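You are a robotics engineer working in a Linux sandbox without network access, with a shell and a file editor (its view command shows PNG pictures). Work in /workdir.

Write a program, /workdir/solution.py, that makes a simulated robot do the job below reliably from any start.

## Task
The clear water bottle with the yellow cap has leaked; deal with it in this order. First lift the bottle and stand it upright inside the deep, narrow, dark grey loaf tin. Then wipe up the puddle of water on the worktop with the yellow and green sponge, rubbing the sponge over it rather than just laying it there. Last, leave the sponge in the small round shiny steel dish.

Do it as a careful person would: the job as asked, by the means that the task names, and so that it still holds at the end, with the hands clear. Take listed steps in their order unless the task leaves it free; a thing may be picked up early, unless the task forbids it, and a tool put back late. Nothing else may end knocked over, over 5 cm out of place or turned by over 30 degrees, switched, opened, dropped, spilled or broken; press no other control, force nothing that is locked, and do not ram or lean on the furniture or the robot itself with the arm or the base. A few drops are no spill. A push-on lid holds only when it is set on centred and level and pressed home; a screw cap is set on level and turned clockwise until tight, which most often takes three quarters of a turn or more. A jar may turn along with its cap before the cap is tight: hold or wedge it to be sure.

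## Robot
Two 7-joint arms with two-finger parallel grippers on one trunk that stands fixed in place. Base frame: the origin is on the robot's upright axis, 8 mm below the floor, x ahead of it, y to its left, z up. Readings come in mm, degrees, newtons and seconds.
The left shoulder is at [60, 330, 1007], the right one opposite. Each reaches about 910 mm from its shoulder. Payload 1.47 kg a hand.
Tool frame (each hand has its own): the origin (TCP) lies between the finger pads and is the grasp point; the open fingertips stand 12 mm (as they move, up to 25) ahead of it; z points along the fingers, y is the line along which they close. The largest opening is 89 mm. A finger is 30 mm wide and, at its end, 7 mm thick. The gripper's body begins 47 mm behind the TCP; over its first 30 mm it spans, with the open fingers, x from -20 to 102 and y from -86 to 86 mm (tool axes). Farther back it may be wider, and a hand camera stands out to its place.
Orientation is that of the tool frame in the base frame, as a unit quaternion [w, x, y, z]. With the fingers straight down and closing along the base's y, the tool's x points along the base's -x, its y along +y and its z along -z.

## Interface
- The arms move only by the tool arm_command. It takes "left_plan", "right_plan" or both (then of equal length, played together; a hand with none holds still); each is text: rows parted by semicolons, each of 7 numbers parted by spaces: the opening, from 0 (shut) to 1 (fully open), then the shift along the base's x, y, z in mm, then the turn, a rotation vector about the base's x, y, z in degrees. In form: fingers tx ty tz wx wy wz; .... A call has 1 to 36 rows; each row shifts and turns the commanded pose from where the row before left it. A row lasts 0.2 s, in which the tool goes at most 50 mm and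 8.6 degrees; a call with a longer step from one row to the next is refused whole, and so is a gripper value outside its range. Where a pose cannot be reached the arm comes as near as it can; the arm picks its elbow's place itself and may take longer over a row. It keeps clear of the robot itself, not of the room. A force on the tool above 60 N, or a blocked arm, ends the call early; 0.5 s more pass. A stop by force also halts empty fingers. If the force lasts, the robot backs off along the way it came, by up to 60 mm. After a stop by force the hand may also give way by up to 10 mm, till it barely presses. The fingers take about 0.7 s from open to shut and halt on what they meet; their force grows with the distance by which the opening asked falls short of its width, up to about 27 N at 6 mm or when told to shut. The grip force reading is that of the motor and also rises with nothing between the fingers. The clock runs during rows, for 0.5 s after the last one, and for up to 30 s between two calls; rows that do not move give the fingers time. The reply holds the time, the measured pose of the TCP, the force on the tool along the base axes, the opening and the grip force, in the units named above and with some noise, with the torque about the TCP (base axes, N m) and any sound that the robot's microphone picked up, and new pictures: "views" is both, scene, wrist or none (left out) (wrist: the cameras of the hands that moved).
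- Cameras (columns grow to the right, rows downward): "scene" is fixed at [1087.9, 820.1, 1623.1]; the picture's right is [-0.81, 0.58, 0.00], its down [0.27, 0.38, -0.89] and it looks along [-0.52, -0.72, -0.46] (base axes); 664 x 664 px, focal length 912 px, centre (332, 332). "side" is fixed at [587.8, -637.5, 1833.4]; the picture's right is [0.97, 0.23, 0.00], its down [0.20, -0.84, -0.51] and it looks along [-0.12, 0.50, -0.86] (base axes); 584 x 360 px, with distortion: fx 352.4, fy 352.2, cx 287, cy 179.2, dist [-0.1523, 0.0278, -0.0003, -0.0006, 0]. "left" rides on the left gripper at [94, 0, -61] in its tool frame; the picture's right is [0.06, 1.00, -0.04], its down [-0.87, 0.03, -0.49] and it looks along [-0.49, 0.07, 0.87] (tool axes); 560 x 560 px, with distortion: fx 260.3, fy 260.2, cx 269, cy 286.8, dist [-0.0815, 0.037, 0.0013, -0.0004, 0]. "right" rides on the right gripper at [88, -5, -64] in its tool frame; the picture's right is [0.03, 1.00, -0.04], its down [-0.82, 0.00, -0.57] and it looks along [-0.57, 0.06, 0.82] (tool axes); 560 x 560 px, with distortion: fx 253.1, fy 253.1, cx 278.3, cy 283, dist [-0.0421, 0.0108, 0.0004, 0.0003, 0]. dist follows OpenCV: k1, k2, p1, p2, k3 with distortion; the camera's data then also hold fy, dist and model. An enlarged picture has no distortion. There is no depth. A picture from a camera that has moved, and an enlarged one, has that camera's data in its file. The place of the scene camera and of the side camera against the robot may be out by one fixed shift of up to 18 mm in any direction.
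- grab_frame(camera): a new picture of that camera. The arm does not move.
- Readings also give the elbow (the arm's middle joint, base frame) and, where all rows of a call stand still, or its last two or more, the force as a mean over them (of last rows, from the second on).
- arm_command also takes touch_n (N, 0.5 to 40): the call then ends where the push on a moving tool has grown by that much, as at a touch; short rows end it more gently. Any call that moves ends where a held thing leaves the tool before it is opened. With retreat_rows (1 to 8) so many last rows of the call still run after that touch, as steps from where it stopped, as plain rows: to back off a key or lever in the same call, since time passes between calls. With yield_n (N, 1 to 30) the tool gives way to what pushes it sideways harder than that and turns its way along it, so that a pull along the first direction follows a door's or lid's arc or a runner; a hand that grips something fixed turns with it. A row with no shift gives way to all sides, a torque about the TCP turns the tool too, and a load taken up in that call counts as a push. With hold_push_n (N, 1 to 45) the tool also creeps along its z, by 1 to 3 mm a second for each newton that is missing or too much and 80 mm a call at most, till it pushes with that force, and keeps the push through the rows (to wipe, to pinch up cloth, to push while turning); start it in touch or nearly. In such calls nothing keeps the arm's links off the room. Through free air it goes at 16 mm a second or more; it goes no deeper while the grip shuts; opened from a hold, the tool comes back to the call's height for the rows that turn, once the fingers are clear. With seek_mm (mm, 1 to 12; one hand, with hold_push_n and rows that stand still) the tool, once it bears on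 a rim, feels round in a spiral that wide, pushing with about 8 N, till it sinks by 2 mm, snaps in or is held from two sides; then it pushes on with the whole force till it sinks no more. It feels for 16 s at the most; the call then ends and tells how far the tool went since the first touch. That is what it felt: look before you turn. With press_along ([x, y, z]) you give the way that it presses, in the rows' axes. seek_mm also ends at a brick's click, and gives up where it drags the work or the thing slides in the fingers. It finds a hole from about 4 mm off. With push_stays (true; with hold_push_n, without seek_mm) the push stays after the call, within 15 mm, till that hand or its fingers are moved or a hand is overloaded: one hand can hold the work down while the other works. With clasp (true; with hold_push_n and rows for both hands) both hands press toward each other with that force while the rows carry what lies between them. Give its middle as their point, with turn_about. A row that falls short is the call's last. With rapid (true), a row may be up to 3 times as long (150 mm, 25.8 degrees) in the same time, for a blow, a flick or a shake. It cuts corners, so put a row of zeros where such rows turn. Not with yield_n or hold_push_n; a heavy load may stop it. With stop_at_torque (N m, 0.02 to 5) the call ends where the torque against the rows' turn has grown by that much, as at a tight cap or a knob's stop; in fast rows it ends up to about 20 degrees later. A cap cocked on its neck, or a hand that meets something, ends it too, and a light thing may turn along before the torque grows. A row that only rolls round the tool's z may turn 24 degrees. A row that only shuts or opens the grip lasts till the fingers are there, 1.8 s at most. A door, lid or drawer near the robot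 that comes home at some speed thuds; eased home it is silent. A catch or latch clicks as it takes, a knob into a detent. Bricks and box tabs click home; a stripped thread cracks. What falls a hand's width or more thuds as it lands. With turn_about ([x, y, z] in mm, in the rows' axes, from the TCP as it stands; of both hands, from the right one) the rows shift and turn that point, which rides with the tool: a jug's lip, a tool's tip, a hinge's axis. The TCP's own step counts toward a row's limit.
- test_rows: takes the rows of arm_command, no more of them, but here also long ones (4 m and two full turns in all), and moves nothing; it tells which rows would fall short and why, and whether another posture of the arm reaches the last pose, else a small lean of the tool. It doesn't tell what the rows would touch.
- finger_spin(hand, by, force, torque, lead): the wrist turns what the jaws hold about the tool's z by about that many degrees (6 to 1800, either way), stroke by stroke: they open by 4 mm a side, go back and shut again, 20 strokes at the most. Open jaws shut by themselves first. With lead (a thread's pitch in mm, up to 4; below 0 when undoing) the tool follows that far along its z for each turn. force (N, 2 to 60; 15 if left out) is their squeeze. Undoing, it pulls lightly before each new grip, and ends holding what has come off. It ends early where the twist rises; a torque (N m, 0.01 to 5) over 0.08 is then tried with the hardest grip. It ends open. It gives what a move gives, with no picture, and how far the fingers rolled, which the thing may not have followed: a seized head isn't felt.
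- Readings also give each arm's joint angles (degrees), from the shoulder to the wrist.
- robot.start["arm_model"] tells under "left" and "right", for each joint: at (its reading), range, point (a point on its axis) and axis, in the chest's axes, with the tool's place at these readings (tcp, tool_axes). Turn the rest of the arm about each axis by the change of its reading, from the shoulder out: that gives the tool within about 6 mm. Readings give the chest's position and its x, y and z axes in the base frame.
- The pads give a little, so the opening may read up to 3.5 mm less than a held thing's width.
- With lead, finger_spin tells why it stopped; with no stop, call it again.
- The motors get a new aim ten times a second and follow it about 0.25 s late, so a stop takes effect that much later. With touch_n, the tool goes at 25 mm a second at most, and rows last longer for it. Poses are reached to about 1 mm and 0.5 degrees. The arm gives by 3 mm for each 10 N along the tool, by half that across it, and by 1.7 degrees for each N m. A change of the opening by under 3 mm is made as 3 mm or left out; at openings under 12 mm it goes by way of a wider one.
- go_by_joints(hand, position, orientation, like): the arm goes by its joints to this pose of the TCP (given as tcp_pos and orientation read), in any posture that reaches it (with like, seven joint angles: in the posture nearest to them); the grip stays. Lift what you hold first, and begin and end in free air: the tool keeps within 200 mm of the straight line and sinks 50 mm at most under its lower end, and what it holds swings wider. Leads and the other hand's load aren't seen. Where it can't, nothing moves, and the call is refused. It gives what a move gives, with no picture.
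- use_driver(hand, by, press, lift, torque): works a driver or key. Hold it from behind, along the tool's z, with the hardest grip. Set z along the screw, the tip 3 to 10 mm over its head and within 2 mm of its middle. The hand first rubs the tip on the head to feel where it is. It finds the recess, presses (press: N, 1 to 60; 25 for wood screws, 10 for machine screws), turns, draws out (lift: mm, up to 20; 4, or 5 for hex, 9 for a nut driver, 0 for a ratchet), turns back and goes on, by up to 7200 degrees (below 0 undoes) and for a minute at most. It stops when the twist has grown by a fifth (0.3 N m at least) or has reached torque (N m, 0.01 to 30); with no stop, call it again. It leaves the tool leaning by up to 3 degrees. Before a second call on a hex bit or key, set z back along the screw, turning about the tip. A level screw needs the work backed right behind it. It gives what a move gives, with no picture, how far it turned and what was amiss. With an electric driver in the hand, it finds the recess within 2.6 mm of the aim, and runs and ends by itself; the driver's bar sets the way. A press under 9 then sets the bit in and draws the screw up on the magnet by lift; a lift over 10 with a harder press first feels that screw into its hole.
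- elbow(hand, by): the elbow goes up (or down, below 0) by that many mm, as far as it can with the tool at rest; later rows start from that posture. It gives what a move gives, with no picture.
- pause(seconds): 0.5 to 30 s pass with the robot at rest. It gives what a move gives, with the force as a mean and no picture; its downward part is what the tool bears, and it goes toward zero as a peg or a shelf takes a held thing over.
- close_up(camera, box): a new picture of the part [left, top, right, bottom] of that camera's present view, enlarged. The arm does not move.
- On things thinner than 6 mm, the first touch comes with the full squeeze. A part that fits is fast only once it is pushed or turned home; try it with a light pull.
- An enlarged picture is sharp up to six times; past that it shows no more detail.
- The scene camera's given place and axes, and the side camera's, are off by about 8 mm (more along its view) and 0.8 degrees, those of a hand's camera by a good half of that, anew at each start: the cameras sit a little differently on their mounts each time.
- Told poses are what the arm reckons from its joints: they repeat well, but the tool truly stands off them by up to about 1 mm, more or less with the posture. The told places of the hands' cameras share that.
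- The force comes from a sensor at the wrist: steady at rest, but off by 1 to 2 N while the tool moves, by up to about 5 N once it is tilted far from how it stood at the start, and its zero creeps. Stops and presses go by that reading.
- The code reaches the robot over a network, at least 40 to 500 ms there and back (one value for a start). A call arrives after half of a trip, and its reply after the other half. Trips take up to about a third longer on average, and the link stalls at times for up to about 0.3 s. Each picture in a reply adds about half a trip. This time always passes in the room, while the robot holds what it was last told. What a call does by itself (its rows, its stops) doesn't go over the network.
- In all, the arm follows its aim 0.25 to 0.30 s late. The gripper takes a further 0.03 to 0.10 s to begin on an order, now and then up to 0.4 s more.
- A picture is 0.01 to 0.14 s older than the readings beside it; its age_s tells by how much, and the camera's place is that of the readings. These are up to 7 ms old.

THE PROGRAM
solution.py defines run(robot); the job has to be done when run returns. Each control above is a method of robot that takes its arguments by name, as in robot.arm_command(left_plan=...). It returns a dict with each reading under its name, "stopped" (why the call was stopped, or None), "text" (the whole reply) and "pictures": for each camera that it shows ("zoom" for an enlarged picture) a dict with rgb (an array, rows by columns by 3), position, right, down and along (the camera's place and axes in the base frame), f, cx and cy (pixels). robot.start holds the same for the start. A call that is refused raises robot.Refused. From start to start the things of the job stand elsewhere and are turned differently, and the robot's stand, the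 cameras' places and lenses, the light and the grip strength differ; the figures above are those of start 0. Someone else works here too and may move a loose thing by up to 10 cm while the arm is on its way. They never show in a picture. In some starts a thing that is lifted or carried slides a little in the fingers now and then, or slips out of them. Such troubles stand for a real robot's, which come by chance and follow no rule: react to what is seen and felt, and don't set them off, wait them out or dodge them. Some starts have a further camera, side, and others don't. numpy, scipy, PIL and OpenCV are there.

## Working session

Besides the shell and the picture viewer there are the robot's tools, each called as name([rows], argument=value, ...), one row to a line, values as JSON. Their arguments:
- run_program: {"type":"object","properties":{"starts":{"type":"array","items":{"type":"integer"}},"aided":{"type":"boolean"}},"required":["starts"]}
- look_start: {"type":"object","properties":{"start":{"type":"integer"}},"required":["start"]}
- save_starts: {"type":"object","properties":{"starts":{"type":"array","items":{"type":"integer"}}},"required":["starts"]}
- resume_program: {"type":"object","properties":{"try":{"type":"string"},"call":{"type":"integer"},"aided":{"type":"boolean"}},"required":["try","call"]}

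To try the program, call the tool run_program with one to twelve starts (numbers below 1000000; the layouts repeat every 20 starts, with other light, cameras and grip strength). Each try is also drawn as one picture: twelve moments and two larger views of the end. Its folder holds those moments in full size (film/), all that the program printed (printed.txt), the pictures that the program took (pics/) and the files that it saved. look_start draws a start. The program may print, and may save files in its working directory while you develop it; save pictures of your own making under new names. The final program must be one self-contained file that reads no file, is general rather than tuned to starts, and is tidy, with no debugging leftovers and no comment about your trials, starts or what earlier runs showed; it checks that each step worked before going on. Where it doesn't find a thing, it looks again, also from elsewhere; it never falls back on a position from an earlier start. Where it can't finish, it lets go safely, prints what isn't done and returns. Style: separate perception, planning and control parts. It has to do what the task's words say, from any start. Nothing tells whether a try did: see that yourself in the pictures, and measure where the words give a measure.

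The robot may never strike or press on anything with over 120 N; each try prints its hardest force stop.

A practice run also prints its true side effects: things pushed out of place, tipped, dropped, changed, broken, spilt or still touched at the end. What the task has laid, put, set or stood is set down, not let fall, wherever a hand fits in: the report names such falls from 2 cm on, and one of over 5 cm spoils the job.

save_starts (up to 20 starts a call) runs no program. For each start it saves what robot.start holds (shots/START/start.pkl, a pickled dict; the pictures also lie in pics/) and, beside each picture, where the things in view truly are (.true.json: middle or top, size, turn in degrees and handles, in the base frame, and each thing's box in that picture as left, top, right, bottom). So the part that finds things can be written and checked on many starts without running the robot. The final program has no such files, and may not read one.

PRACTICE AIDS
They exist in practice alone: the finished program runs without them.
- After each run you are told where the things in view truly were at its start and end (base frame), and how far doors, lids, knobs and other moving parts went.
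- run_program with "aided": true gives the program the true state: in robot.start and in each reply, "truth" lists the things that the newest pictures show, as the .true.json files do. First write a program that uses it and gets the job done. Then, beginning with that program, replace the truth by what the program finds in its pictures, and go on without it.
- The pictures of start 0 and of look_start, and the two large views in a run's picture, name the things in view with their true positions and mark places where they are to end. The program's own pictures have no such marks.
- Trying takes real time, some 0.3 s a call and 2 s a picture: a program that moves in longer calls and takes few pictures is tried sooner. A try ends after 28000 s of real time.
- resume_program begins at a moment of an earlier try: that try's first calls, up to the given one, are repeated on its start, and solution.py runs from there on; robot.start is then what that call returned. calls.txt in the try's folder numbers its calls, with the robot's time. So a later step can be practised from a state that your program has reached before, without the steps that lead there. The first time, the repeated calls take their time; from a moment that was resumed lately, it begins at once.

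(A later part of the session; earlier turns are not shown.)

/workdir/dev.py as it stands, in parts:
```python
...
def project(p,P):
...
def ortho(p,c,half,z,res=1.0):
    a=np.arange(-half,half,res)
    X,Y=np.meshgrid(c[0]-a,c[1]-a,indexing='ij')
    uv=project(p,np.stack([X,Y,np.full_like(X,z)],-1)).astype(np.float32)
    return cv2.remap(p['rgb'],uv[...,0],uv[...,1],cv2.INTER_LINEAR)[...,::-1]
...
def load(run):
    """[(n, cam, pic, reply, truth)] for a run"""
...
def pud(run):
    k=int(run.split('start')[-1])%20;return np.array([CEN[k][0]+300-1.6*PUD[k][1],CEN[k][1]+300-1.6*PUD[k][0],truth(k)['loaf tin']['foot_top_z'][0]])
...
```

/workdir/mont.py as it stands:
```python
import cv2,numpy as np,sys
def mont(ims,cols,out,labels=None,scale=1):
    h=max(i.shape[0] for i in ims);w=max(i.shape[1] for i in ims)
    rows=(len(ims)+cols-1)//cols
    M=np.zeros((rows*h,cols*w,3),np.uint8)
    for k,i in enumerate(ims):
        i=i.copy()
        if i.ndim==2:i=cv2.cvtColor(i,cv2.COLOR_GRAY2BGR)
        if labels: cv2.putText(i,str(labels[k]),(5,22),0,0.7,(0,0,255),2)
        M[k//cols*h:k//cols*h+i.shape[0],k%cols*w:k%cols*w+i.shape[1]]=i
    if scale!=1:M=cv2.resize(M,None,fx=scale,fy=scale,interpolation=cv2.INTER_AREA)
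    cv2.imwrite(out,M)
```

run_program(starts=[7310,18451,29572,36693,41714,58835,63956,74077,85198,96219])

```text
start 7310: the program ran to its end; ended at 290 s after 97 calls; force stops 0; side effects: none; picture: runs/027_start7310/film.png
truly, at the start (base frame, mm): water bottle middle [455.0, -399.0, 1013.0], turned -142.0 degrees; loaf tin middle [526.0, -180.0, 947.0], turned -8.0 degrees; sponge middle [820.0, 45.0, 930.0]; steel parts dish middle [446.0, 151.0, 930.0], turned -163.0 degrees; lid middle [454.0, -399.0, 1104.0], turned -142.0 degrees
truly, at the end (base frame, mm): water bottle middle [527.0, -178.0, 1012.0], turned -112.0 degrees; loaf tin middle [526.0, -180.0, 947.0], turned -8.0 degrees; sponge middle [448.0, 148.0, 934.0]; steel parts dish middle [446.0, 151.0, 930.0], turned -163.0 degrees; baking tray middle [499.0, -482.0, 923.0], turned -92.0 degrees; lid middle [527.0, -178.0, 1104.0], turned -112.0 degrees
truly, parts that move: multimeter dial turns from 0 (shut) to 120 (open) degrees: 0 at the start, 0 to 0 on the way, 0 at the end; spare pack release button turns from 0 (shut) to 14 (open) degrees: -0 at the start, -0 to -0 on the way, -0 at the end
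Done.

start 18451: the program ran to its end; ended at 295 s after 99 calls; force stops 0; side effects: none; picture: runs/027_start18451/film.png
truly, at the start (base frame, mm): water bottle middle [538.0, -449.0, 1006.0], turned 149.0 degrees; loaf tin middle [498.0, -100.0, 943.0], turned -6.0 degrees; sponge middle [778.0, 121.0, 927.0]; steel parts dish middle [565.0, 374.0, 926.0], turned -81.0 degrees; lid middle [538.0, -449.0, 1095.0], turned 149.0 degrees
truly, at the end (base frame, mm): water bottle middle [496.0, -100.0, 1006.0], turned -165.0 degrees; loaf tin middle [498.0, -100.0, 943.0], turned -6.0 degrees; sponge middle [564.0, 372.0, 931.0]; steel parts dish middle [565.0, 374.0, 926.0], turned -81.0 degrees; baking tray middle [482.0, -431.0, 919.0], turned -95.0 degrees
truly, parts that move: multimeter dial turns from 0 (shut) to 120 (open) degrees: 0 at the start, 0 to 0 on the way, 0 at the end; spare pack release button turns from 0 (shut) to 14 (open) degrees: -0 at the start, -0 to -0 on the way, -0 at the end
Done.

start 29572: the program ran to its end; ended at 272 s after 96 calls; force stops 0; side effects: none; picture: runs/027_start29572/film.png
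truly, at the start (base frame, mm): water bottle middle [481.0, -523.0, 1016.0], turned 155.0 degrees; loaf tin middle [524.0, -98.0, 952.0], turned -8.0 degrees; sponge middle [762.0, 76.0, 935.0]; steel parts dish middle [515.0, 268.0, 935.0], turned 16.0 degrees; lid middle [481.0, -523.0, 1107.0], turned 155.0 degrees
truly, at the end (base frame, mm): water bottle middle [526.0, -98.0, 1016.0], turned -148.0 degrees; loaf tin middle [524.0, -98.0, 952.0], turned -8.0 degrees; sponge middle [514.0, 269.0, 939.0]; steel parts dish middle [515.0, 268.0, 935.0], turned 16.0 degrees; baking tray middle [553.0, -451.0, 929.0], turned -91.0 degrees
truly, parts that move: multimeter dial turns from 0 (shut) to 120 (open) degrees: 0 at the start, 0 to 0 on the way, 0 at the end; spare pack release button turns from 0 (shut) to 14 (open) degrees: -0 at the start, -0 to -0 on the way, -0 at the end
Done.

start 36693: the program ran to its end; ended at 303 s after 99 calls; force stops 0; side effects: none; picture: runs/027_start36693/film.png
truly, at the start (base frame, mm): water bottle middle [572.0, -371.0, 1016.0], turned -160.0 degrees; loaf tin middle [526.0, -173.0, 953.0], turned -12.0 degrees; sponge middle [730.0, 80.0, 937.0]; steel parts dish middle [585.0, 226.0, 936.0], turned 82.0 degrees; lid middle [572.0, -371.0, 1105.0], turned -160.0 degrees; baking tray middle [495.0, -459.0, 929.0], turned -96.0 degrees
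truly, at the end (base frame, mm): water bottle middle [527.0, -171.0, 1016.0], turned -145.0 degrees; loaf tin middle [526.0, -173.0, 953.0], turned -12.0 degrees; sponge middle [582.0, 227.0, 941.0]; steel parts dish middle [585.0, 226.0, 936.0], turned 82.0 degrees; baking tray middle [495.0, -459.0, 929.0], turned -96.0 degrees; lid middle [527.0, -171.0, 1105.0], turned -145.0 degrees
truly, parts that move: multimeter dial turns from 0 (shut) to 120 (open) degrees: 0 at the start, 0 to 0 on the way, 0 at the end; spare pack release button turns from 0 (shut) to 14 (open) degrees: -0 at the start, -0 to -0 on the way, -0 at the end
Done.

start 41714: the program ran to its end; ended at 281 s after 88 calls; force stops 0; side effects: none; picture: runs/027_start41714/film.png
truly, at the start (base frame, mm): water bottle middle [544.0, -348.0, 1004.0], turned -49.0 degrees; loaf tin middle [507.0, -61.0, 939.0], turned -2.0 degrees; sponge middle [590.0, 181.0, 923.0]; steel parts dish middle [412.0, 373.0, 923.0], turned -68.0 degrees; lid middle [544.0, -348.0, 1093.0], turned -49.0 degrees
truly, at the end (base frame, mm): water bottle middle [503.0, -60.0, 1003.0], turned -18.0 degrees; loaf tin middle [507.0, -61.0, 939.0], turned -2.0 degrees; sponge middle [410.0, 372.0, 927.0]; steel parts dish middle [413.0, 373.0, 923.0], turned -68.0 degrees; baking tray middle [537.0, -380.0, 916.0], turned -84.0 degrees
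truly, parts that move: multimeter dial turns from 0 (shut) to 120 (open) degrees: 0 at the start, 0 to 0 on the way, 0 at the end
Done.

start 58835: the program ran to its end; ended at 292 s after 90 calls; force stops 0; side effects: none; picture: runs/027_start58835/film.png
truly, at the start (base frame, mm): water bottle middle [605.0, -454.0, 1018.0], turned -167.0 degrees; loaf tin middle [548.0, -81.0, 952.0], turned -12.0 degrees; sponge middle [686.0, 188.0, 934.0]; steel parts dish middle [449.0, 315.0, 933.0], turned 73.0 degrees; lid middle [605.0, -454.0, 1112.0], turned -167.0 degrees; baking tray middle [587.0, -382.0, 926.0], turned -85.0 degrees; oven temperature sensor middle [726.0, -131.0, 923.0], turned -91.0 degrees
truly, at the end (base frame, mm): water bottle middle [550.0, -80.0, 1018.0], turned -122.0 degrees; loaf tin middle [548.0, -81.0, 952.0], turned -12.0 degrees; sponge middle [448.0, 315.0, 938.0]; steel parts dish middle [449.0, 315.0, 933.0], turned 73.0 degrees; baking tray middle [587.0, -382.0, 926.0], turned -85.0 degrees
truly, parts that move: tool drawer slides from 0 (shut) to 400 (open) mm: 0 at the start, 0 to 0 on the way, 0 at the end; multimeter dial turns from 0 (shut) to 120 (open) degrees: 0 at the start, 0 to 0 on the way, 0 at the end; spares drawer slides from 0 (shut) to 400 (open) mm: 0 at the start, 0 to 0 on the way, 0 at the end
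Done.

start 63956: the program ran to its end; ended at 284 s after 87 calls; force stops 0; side effects: none; picture: runs/027_start63956/film.png
truly, at the start (base frame, mm): water bottle middle [569.0, -353.0, 1004.0], turned 93.0 degrees; loaf tin middle [487.0, -12.0, 939.0], turned 6.0 degrees; sponge middle [688.0, 225.0, 922.0]; steel parts dish middle [497.0, 474.0, 922.0], turned -68.0 degrees; lid middle [569.0, -353.0, 1095.0], turned 93.0 degrees; baking tray middle [532.0, -359.0, 915.0], turned -87.0 degrees
truly, at the end (base frame, mm): water bottle middle [485.0, -11.0, 1004.0], turned 123.0 degrees; loaf tin middle [487.0, -12.0, 939.0], turned 6.0 degrees; sponge middle [495.0, 475.0, 926.0]; steel parts dish middle [497.0, 474.0, 922.0], turned -68.0 degrees; baking tray middle [532.0, -359.0, 915.0], turned -87.0 degrees
truly, parts that move: tool drawer slides from 0 (shut) to 400 (open) mm: 0 at the start, 0 to 0 on the way, 0 at the end; multimeter dial turns from 0 (shut) to 120 (open) degrees: 0 at the start, 0 to 0 on the way, 0 at the end; spare pack release button turns from 0 (shut) to 14 (open) degrees: -0 at the start, -0 to -0 on the way, -0 at the end; spares drawer slides from 0 (shut) to 400 (open) mm: 0 at the start, 0 to 0 on the way, 0 at the end
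Done.

start 74077: the program ran to its end; ended at 277 s after 99 calls; force stops 0; side effects: none; picture: runs/027_start74077/film.png
truly, at the start (base frame, mm): water bottle middle [539.0, -451.0, 1018.0], turned 130.0 degrees; loaf tin middle [566.0, -127.0, 952.0], turned 1.0 degrees; sponge middle [735.0, 155.0, 935.0]; steel parts dish middle [534.0, 222.0, 934.0], turned -100.0 degrees; lid middle [539.0, -451.0, 1111.0], turned 130.0 degrees
truly, at the end (base frame, mm): water bottle middle [571.0, -128.0, 1018.0], turned 161.0 degrees; loaf tin middle [566.0, -127.0, 952.0], turned 1.0 degrees; sponge middle [533.0, 225.0, 939.0]; steel parts dish middle [534.0, 222.0, 934.0], turned -100.0 degrees; baking tray middle [558.0, -421.0, 928.0], turned -89.0 degrees
truly, parts that move: multimeter dial turns from 0 (shut) to 120 (open) degrees: 0 at the start, 0 to 0 on the way, 0 at the end
Done.

start 85198: the program ran to its end; ended at 293 s after 105 calls; force stops 0; side effects: none; picture: runs/027_start85198/film.png
truly, at the start (base frame, mm): water bottle middle [560.0, -341.0, 1007.0], turned 121.0 degrees; loaf tin middle [483.0, -100.0, 941.0], turned 161.0 degrees; sponge middle [691.0, 158.0, 924.0]; steel parts dish middle [518.0, 351.0, 924.0], turned -15.0 degrees; lid middle [560.0, -341.0, 1099.0], turned 121.0 degrees; baking tray middle [510.0, -431.0, 917.0], turned -91.0 degrees; oven temperature sensor middle [682.0, -199.0, 914.0], turned -98.0 degrees
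truly, at the end (base frame, mm): water bottle middle [481.0, -99.0, 1006.0], turned 148.0 degrees; loaf tin middle [483.0, -100.0, 941.0], turned 161.0 degrees; sponge middle [516.0, 352.0, 928.0]; steel parts dish middle [518.0, 351.0, 924.0], turned -15.0 degrees; baking tray middle [510.0, -431.0, 917.0], turned -91.0 degrees; lid middle [481.0, -99.0, 1098.0], turned 148.0 degrees
truly, parts that move: multimeter dial turns from 0 (shut) to 120 (open) degrees: 0 at the start, 0 to 0 on the way, 0 at the end
Setback: it slipped out of the fingers
Done.

start 96219: the program ran to its end; ended at 275 s after 97 calls; force stops 0; side effects: none; picture: runs/027_start96219/film.png
truly, at the start (base frame, mm): water bottle middle [381.0, -476.0, 1015.0], turned -11.0 degrees; loaf tin middle [481.0, -181.0, 949.0], turned 169.0 degrees; sponge middle [695.0, 34.0, 931.0]; steel parts dish middle [507.0, 223.0, 931.0], turned -61.0 degrees; lid middle [380.0, -476.0, 1108.0], turned -11.0 degrees
truly, at the end (base frame, mm): water bottle middle [481.0, -180.0, 1015.0], turned 34.0 degrees; loaf tin middle [481.0, -181.0, 949.0], turned 169.0 degrees; sponge middle [506.0, 227.0, 935.0]; steel parts dish middle [507.0, 223.0, 931.0], turned -61.0 degrees; lid middle [481.0, -180.0, 1107.0], turned 34.0 degrees; baking tray middle [468.0, -509.0, 925.0], turned -97.0 degrees
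truly, parts that move: multimeter dial turns from 0 (shut) to 120 (open) degrees: 0 at the start, 0 to 0 on the way, 0 at the end
Done.
```

```bash
cd /workdir && export OMP_NUM_THREADS=1 OPENBLAS_NUM_THREADS=1 && cat > t_end.py <<'E'
from dev import *
ims=[];lab=[]
def pic(f):
    p=json.load(open(f[:-3]+'json'));p['rgb']=cv2.imread(f)[...,::-1].copy();return p
for run in sorted(glob.glob('runs/'+sys.argv[1]+'*')):
    fs=[f for f in sorted(glob.glob(run+'/pics/*.png')) if f.endswith(('left.png','right.png'))];P=pud(run);ns=[int(os.path.basename(f)[:3]) for f in fs]
    cut=int(np.argmax(np.diff(ns)))+1
    def flat(f):
        o=ortho(pic(f),P,80,P[2],1.0).astype(np.float32);w=np.median(o.reshape(-1,3),0);return np.clip((o/w-.6)*400,0,255).astype(np.uint8)
    before=min(fs[2:cut-4],key=lambda f:np.linalg.norm(project(pic(f),P)-[280,170]))
    ims+=[flat(before),flat(fs[cut])]+[cv2.resize(cv2.imread(f)[:380,90:470],(160,160),interpolation=cv2.INTER_AREA) for f in fs[-2:]];lab+=[run.split('start')[-1],'after','','']
mont(ims,8,'v/a.png',lab)
E
rm -f v/a.png; python t_end.py 027; grep -n -i -B2 -A2 -E "leave|left the|slip" runs/027_start85198/calls.txt | cut -c1-200 | head; sed -n 17,24p runs/027_start85198/calls.txt | cut -c1-200
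```

```text
17 42.6 s arm_command
18 42.7 s grab_frame
19 44.8 s arm_command
20 46.6 s arm_command
21 48.3 s arm_command
22 50.3 s arm_command
23 53.5 s arm_command
24 53.6 s grab_frame
```

View /workdir/v/a.png

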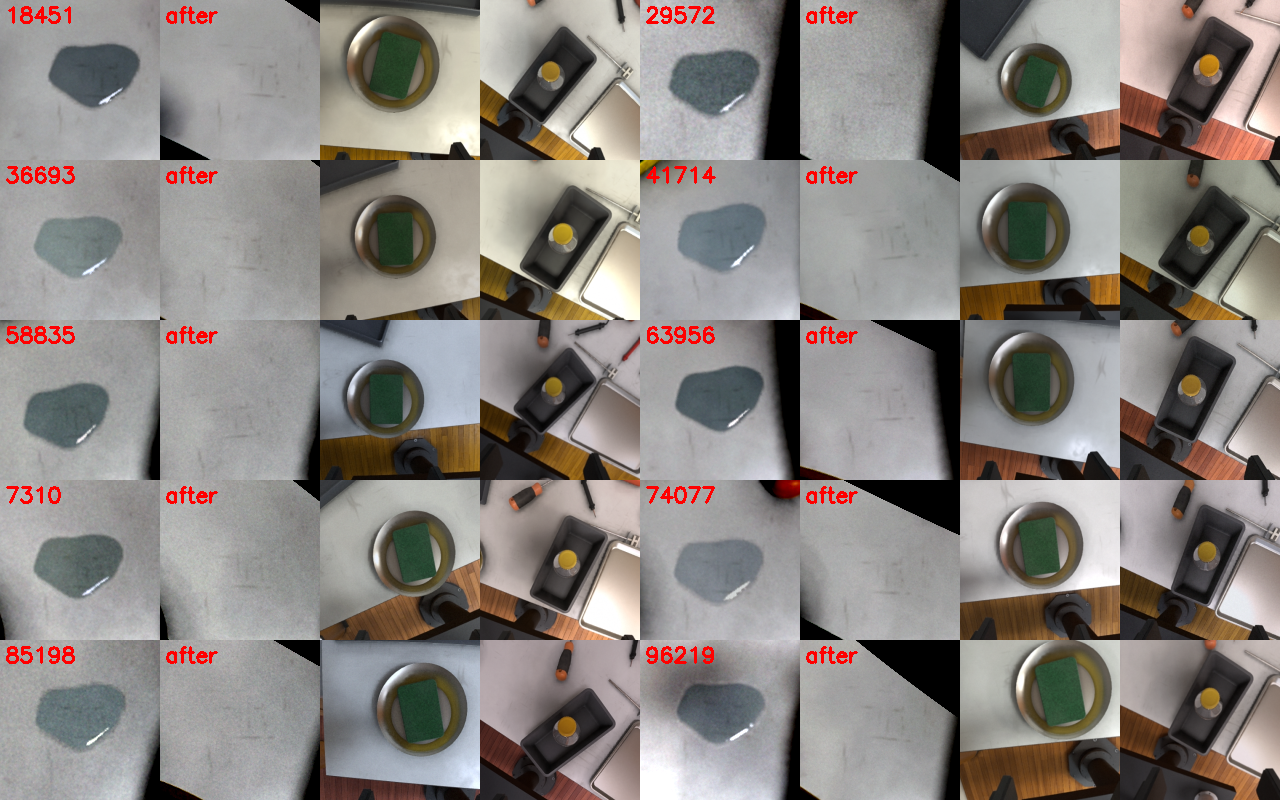

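```bash
cd /workdir && rm -f v/a.png; python - <<'E'
from dev import *
fs=[f for f in sorted(glob.glob('runs/027_start85198/pics/*.png')) if 'right' in f][3:15]
mont([cv2.resize(cv2.imread(f),(200,200),interpolation=cv2.INTER_AREA) for f in fs],6,'v/a.png',[os.path.basename(f)[:3] for f in fs])
E
```

```text
(no output)
```

View /workdir/v/a.png

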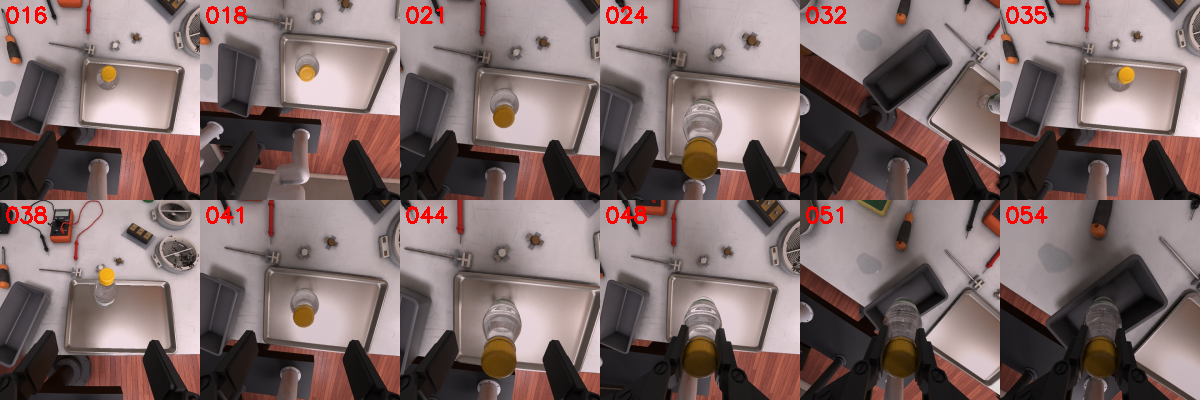

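run_program(starts=[107320,218441,329562,436683,541704,658825,763946,874067,985188,196209])

```text
start 107320: the program ran to its end; ended at 283 s after 98 calls; force stops 0; side effects: none; picture: runs/028_start107320/film.png
truly, at the start (base frame, mm): water bottle middle [544.0, -491.0, 1021.0], turned 51.0 degrees; loaf tin middle [559.0, -154.0, 956.0], turned -1.0 degrees; sponge middle [743.0, 88.0, 939.0]; steel parts dish middle [569.0, 178.0, 938.0], turned 178.0 degrees; lid middle [544.0, -491.0, 1112.0], turned 51.0 degrees
truly, at the end (base frame, mm): water bottle middle [562.0, -155.0, 1020.0], turned 82.0 degrees; loaf tin middle [559.0, -154.0, 956.0], turned -1.0 degrees; sponge middle [567.0, 173.0, 943.0]; steel parts dish middle [569.0, 178.0, 938.0], turned 178.0 degrees; baking tray middle [533.0, -473.0, 932.0], turned -95.0 degrees; lid middle [562.0, -155.0, 1112.0], turned 82.0 degrees
truly, parts that move: multimeter dial turns from 0 (shut) to 120 (open) degrees: 0 at the start, 0 to 0 on the way, 0 at the end; spare pack release button turns from 0 (shut) to 14 (open) degrees: -0 at the start, -0 to -0 on the way, -0 at the end
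Done.

start 218441: the program ran to its end; ended at 291 s after 101 calls; force stops 0; side effects: none; picture: runs/028_start218441/film.png
truly, at the start (base frame, mm): water bottle middle [607.0, -290.0, 1005.0], turned 172.0 degrees; loaf tin middle [544.0, -110.0, 942.0], turned 12.0 degrees; sponge middle [793.0, 120.0, 926.0]; steel parts dish middle [539.0, 288.0, 925.0], turned 126.0 degrees; lid middle [607.0, -290.0, 1094.0], turned 172.0 degrees
truly, at the end (base frame, mm): water bottle middle [542.0, -111.0, 1005.0], turned -158.0 degrees; loaf tin middle [544.0, -110.0, 942.0], turned 12.0 degrees; sponge middle [538.0, 289.0, 930.0]; steel parts dish middle [539.0, 288.0, 925.0], turned 126.0 degrees; baking tray middle [555.0, -423.0, 919.0], turned -91.0 degrees
truly, parts that move: multimeter dial turns from 0 (shut) to 120 (open) degrees: 0 at the start, 0 to 0 on the way, 0 at the end
Done.

start 329562: the program ran to its end; ended at 300 s after 88 calls; force stops 0; side effects: none; picture: runs/028_start329562/film.png
truly, at the start (base frame, mm): water bottle middle [455.0, -511.0, 1018.0], turned -132.0 degrees; loaf tin middle [547.0, -137.0, 950.0], turned -13.0 degrees; sponge middle [716.0, 114.0, 931.0]; steel parts dish middle [544.0, 294.0, 931.0], turned 86.0 degrees; lid middle [455.0, -511.0, 1114.0], turned -132.0 degrees
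truly, at the end (base frame, mm): water bottle middle [548.0, -136.0, 1018.0], turned -87.0 degrees; loaf tin middle [547.0, -137.0, 950.0], turned -13.0 degrees; sponge middle [544.0, 294.0, 935.0]; steel parts dish middle [544.0, 294.0, 931.0], turned 86.0 degrees; baking tray middle [545.0, -458.0, 925.0], turned -90.0 degrees; lid middle [548.0, -136.0, 1114.0], turned -87.0 degrees
truly, parts that move: multimeter dial turns from 0 (shut) to 120 (open) degrees: 0 at the start, 0 to 0 on the way, 0 at the end; spare pack release button turns from 0 (shut) to 14 (open) degrees: -0 at the start, -0 to -0 on the way, -0 at the end
Done.

start 436683: the program ran to its end; ended at 260 s after 96 calls; force stops 0; side effects: none; picture: runs/028_start436683/film.png
truly, at the start (base frame, mm): water bottle middle [468.0, -534.0, 1010.0], turned -90.0 degrees; loaf tin middle [565.0, -179.0, 944.0], turned -1.0 degrees; sponge middle [782.0, 65.0, 927.0]; steel parts dish middle [554.0, 175.0, 926.0], turned 41.0 degrees
truly, at the end (base frame, mm): water bottle middle [565.0, -179.0, 1010.0], turned -45.0 degrees; loaf tin middle [565.0, -179.0, 944.0], turned -1.0 degrees; sponge middle [552.0, 173.0, 931.0]; steel parts dish middle [554.0, 175.0, 926.0], turned 41.0 degrees; baking tray middle [551.0, -495.0, 920.0], turned -92.0 degrees; lid middle [565.0, -179.0, 1103.0], turned -45.0 degrees
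truly, parts that move: tool drawer slides from 0 (shut) to 400 (open) mm: 0 at the start, 0 to 0 on the way, 0 at the end; multimeter dial turns from 0 (shut) to 120 (open) degrees: 0 at the start, 0 to 0 on the way, 0 at the end; spare pack release button turns from 0 (shut) to 14 (open) degrees: -0 at the start, -0 to -0 on the way, -0 at the end; spares drawer slides from 0 (shut) to 400 (open) mm: 0 at the start, 0 to 0 on the way, 0 at the end
Done.

start 541704: the program ran to its end; ended at 279 s after 97 calls; force stops 0; side effects: none; picture: runs/028_start541704/film.png
truly, at the start (base frame, mm): water bottle middle [698.0, 146.0, 1019.0], turned 158.0 degrees; loaf tin middle [479.0, 294.0, 954.0], turned -121.0 degrees; sponge middle [523.0, 689.0, 937.0]; steel parts dish middle [124.0, 634.0, 937.0], turned -116.0 degrees; cross screwdriver middle [516.0, 564.0, 936.0], turned 14.0 degrees
truly, at the end (base frame, mm): water bottle middle [481.0, 296.0, 1019.0], turned 175.0 degrees; loaf tin middle [479.0, 294.0, 954.0], turned -121.0 degrees; sponge middle [124.0, 632.0, 941.0]; steel parts dish middle [124.0, 634.0, 937.0], turned -116.0 degrees; lid middle [481.0, 296.0, 1110.0], turned 175.0 degrees; cross screwdriver middle [516.0, 564.0, 936.0], turned 14.0 degrees
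truly, parts that move: multimeter dial turns from 0 (shut) to 120 (open) degrees: 0 at the start, 0 to 0 on the way, 0 at the end; tool drawer slides from 0 (shut) to 400 (open) mm: 0 at the start, 0 to 0 on the way, 0 at the end; spares drawer slides from 0 (shut) to 400 (open) mm: 0 at the start, 0 to 0 on the way, 0 at the end; spare pack release button turns from 0 (shut) to 14 (open) degrees: -0 at the start, -0 to -0 on the way, -0 at the end
Done.

start 658825: the program ran to its end; ended at 276 s after 100 calls; force stops 0; side effects: none; picture: runs/028_start658825/film.png
truly, at the start (base frame, mm): water bottle middle [559.0, -403.0, 1016.0], turned 127.0 degrees; loaf tin middle [457.0, -117.0, 952.0], turned -162.0 degrees; sponge middle [690.0, 152.0, 935.0]; steel parts dish middle [482.0, 392.0, 935.0], turned 63.0 degrees; lid middle [559.0, -403.0, 1106.0], turned 127.0 degrees; oven temperature sensor middle [645.0, -153.0, 925.0], turned -60.0 degrees; cross screwdriver middle [672.0, 58.0, 933.0], turned 7.0 degrees; baking tray middle [502.0, -424.0, 928.0], turned -89.0 degrees
truly, at the end (base frame, mm): water bottle middle [458.0, -116.0, 1015.0], turned 168.0 degrees; loaf tin middle [457.0, -117.0, 952.0], turned -162.0 degrees; sponge middle [481.0, 392.0, 939.0]; steel parts dish middle [482.0, 392.0, 935.0], turned 63.0 degrees; baking tray middle [502.0, -424.0, 928.0], turned -89.0 degrees; lid middle [458.0, -116.0, 1105.0], turned 168.0 degrees
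truly, parts that move: multimeter dial turns from 0 (shut) to 120 (open) degrees: 0 at the start, 0 to 0 on the way, 0 at the end; spare pack release button turns from 0 (shut) to 14 (open) degrees: -0 at the start, -0 to -0 on the way, -0 at the end
Done.

start 763946: the program ran to its end; ended at 282 s after 88 calls; force stops 0; side effects: none; picture: runs/028_start763946/film.png
truly, at the start (base frame, mm): water bottle middle [527.0, -446.0, 1009.0], turned -172.0 degrees; loaf tin middle [506.0, -169.0, 943.0], turned 158.0 degrees; sponge middle [653.0, 84.0, 924.0]; steel parts dish middle [493.0, 174.0, 924.0], turned 80.0 degrees; lid middle [527.0, -446.0, 1104.0], turned -172.0 degrees; baking tray middle [509.0, -469.0, 916.0], turned -94.0 degrees
truly, at the end (base frame, mm): water bottle middle [505.0, -168.0, 1010.0], turned -142.0 degrees; loaf tin middle [506.0, -169.0, 943.0], turned 158.0 degrees; sponge middle [491.0, 175.0, 928.0]; steel parts dish middle [493.0, 174.0, 924.0], turned 80.0 degrees; lid middle [505.0, -168.0, 1104.0], turned -142.0 degrees; baking tray middle [509.0, -469.0, 916.0], turned -94.0 degrees
truly, parts that move: multimeter dial turns from 0 (shut) to 120 (open) degrees: 0 at the start, 0 to 0 on the way, 0 at the end; spare pack release button turns from 0 (shut) to 14 (open) degrees: -0 at the start, -0 to -0 on the way, -0 at the end
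Done.

start 874067: the program ran to its end; ended at 277 s after 88 calls; force stops 0; side effects: none; picture: runs/028_start874067/film.png
truly, at the start (base frame, mm): water bottle middle [435.0, -446.0, 1015.0], turned 117.0 degrees; loaf tin middle [514.0, -90.0, 951.0], turned 8.0 degrees; sponge middle [750.0, 140.0, 935.0]; steel parts dish middle [478.0, 337.0, 934.0], turned -29.0 degrees; lid middle [435.0, -446.0, 1105.0], turned 117.0 degrees; cross screwdriver middle [724.0, 75.0, 933.0], turned -16.0 degrees
truly, at the end (base frame, mm): water bottle middle [517.0, -87.0, 1015.0], turned 161.0 degrees; loaf tin middle [514.0, -90.0, 951.0], turned 8.0 degrees; sponge middle [476.0, 337.0, 939.0]; steel parts dish middle [478.0, 337.0, 934.0], turned -29.0 degrees; baking tray middle [517.0, -391.0, 927.0], turned -89.0 degrees
truly, parts that move: multimeter dial turns from 0 (shut) to 120 (open) degrees: 0 at the start, 0 to 0 on the way, 0 at the end; spare pack release button turns from 0 (shut) to 14 (open) degrees: -0 at the start, -0 to -0 on the way, -0 at the end
Done.

start 985188: the program ran to its end; ended at 284 s after 92 calls; force stops 0; side effects: none; picture: runs/028_start985188/film.png
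truly, at the start (base frame, mm): water bottle middle [59.0, -648.0, 1007.0], turned 0.0 degrees; loaf tin middle [331.0, -436.0, 940.0], turned -20.0 degrees; sponge middle [706.0, -430.0, 921.0]; steel parts dish middle [514.0, -123.0, 921.0], turned 35.0 degrees; lid middle [59.0, -648.0, 1103.0], turned 0.0 degrees; baking tray middle [130.0, -687.0, 914.0], turned -128.0 degrees; browned thermal fuse middle [227.0, -833.0, 911.0], turned -129.0 degrees
truly, at the end (base frame, mm): water bottle middle [330.0, -435.0, 1007.0], turned 75.0 degrees; loaf tin middle [331.0, -436.0, 940.0], turned -20.0 degrees; sponge middle [512.0, -126.0, 925.0]; steel parts dish middle [514.0, -123.0, 921.0], turned 35.0 degrees; lid middle [330.0, -435.0, 1103.0], turned 75.0 degrees; oven temperature sensor middle [420.0, -579.0, 911.0], turned -140.0 degrees; cross screwdriver middle [564.0, -427.0, 921.0], turned -74.0 degrees; black lead plug middle [540.0, -695.0, 951.0], turned -128.0 degrees; red lead plug middle [519.0, -722.0, 951.0], turned -128.0 degrees; new thermal fuse middle [307.0, -749.0, 911.0], turned -107.0 degrees
truly, parts that move: tool drawer slides from 0 (shut) to 400 (open) mm: 0 at the start, 0 to 0 on the way, 0 at the end; multimeter dial turns from 0 (shut) to 120 (open) degrees: 0 at the start, 0 to 0 on the way, 0 at the end; spare pack release button turns from 0 (shut) to 14 (open) degrees: -0 at the start, -0 to -0 on the way, -0 at the end; spares drawer slides from 0 (shut) to 400 (open) mm: 0 at the start, 0 to 0 on the way, 0 at the end
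Done.

start 196209: the program ran to its end; ended at 274 s after 97 calls; force stops 0; side effects: none; picture: runs/028_start196209/film.png
truly, at the start (base frame, mm): water bottle middle [461.0, -322.0, 1017.0], turned -46.0 degrees; loaf tin middle [533.0, -96.0, 949.0], turned 19.0 degrees; sponge middle [736.0, 138.0, 931.0]; steel parts dish middle [524.0, 234.0, 930.0], turned 4.0 degrees; lid middle [461.0, -322.0, 1113.0], turned -46.0 degrees
truly, at the end (base frame, mm): water bottle middle [535.0, -95.0, 1017.0], turned -16.0 degrees; loaf tin middle [533.0, -96.0, 949.0], turned 19.0 degrees; sponge middle [524.0, 235.0, 935.0]; steel parts dish middle [524.0, 234.0, 930.0], turned 4.0 degrees; baking tray middle [548.0, -413.0, 924.0], turned -87.0 degrees
truly, parts that move: multimeter dial turns from 0 (shut) to 120 (open) degrees: 0 at the start, 0 to 0 on the way, 0 at the end; spares drawer slides from 0 (shut) to 400 (open) mm: 0 at the start, 0 to 0 on the way, 0 at the end
Done.
```

```bash
cd /workdir && export OMP_NUM_THREADS=1 OPENBLAS_NUM_THREADS=1 && rm -f v/a.png; python t_end.py 028; md5sum solution.py runs/028_start196209/solution.py runs/027_start7310/solution.py
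```

```text
fb7d2a5f7e8f5d47af5b233710d47bbb  solution.py
fb7d2a5f7e8f5d47af5b233710d47bbb  runs/028_start196209/solution.py
fb7d2a5f7e8f5d47af5b233710d47bbb  runs/027_start7310/solution.py
```

View /workdir/v/a.png

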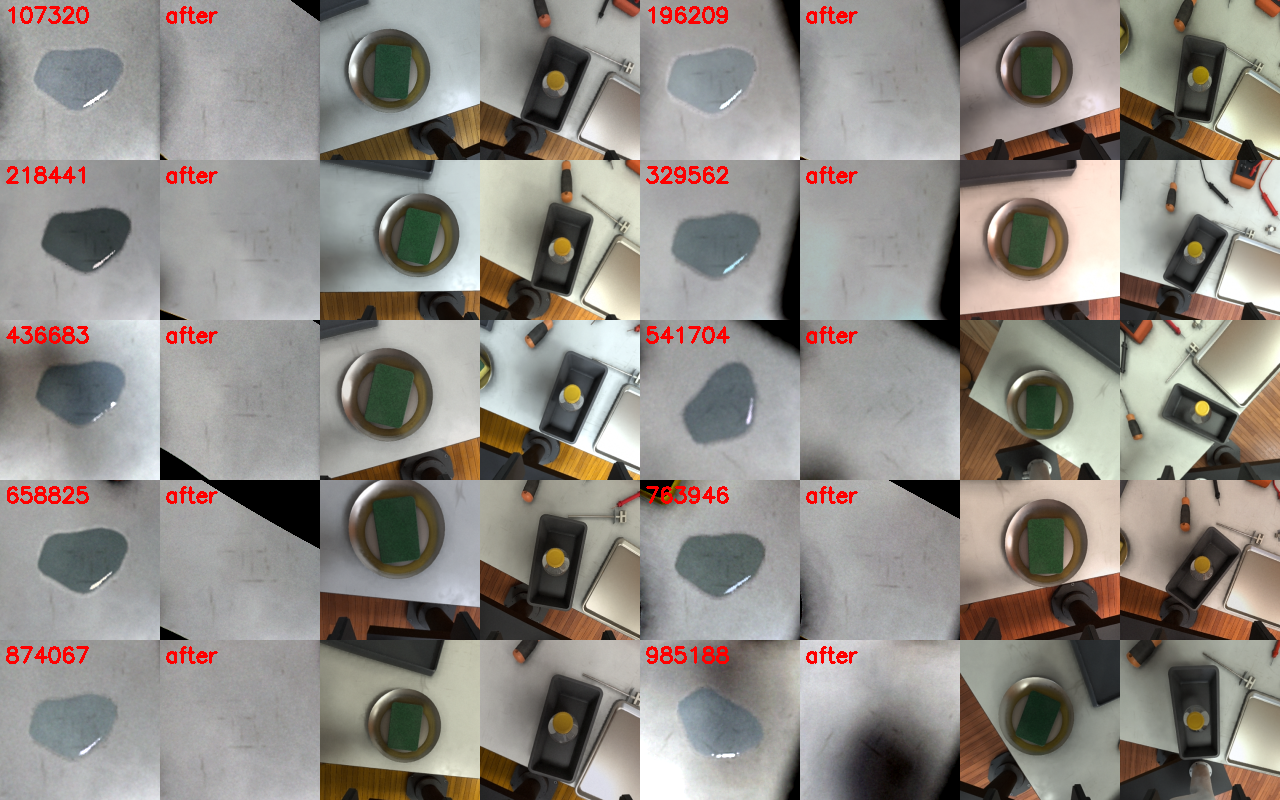

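View /workdir/runs/028_start196209/film.png

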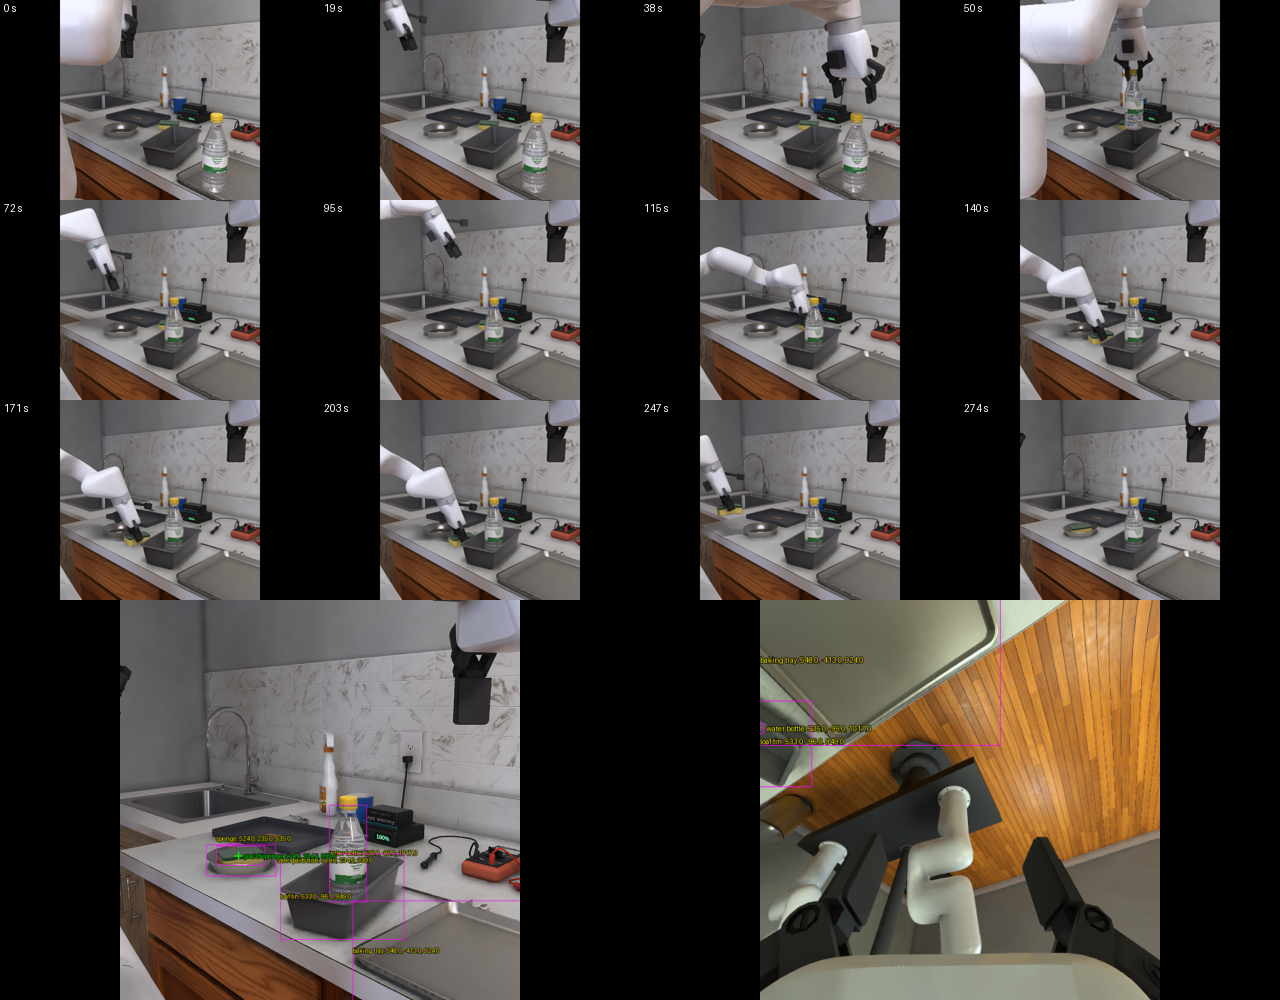

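```bash
cd /workdir && rm -f v/a.png; python - <<'E'
from dev import *
run='runs/028_start985188';P=pud(run);ims=[];fs=sorted(glob.glob(run+'/pics/*.png'))[-6:]
for f in fs:
    p=json.load(open(f[:-3]+'json'));p['rgb']=cv2.imread(f)[...,::-1].copy()
    o=ortho(p,P,90,P[2],1.0).astype(np.float32);w=np.percentile(o.reshape(-1,3),70,0);ims.append(np.clip((o/w-.6)*400,0,255).astype(np.uint8))
mont(ims,6,'v/a.png',[os.path.basename(f)[:3] for f in fs])
E
```

```text
(no output)
```

View /workdir/v/a.png

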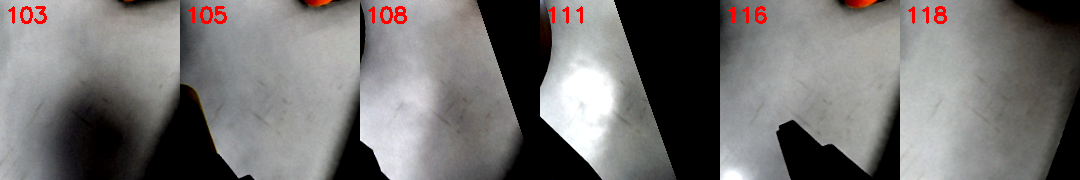

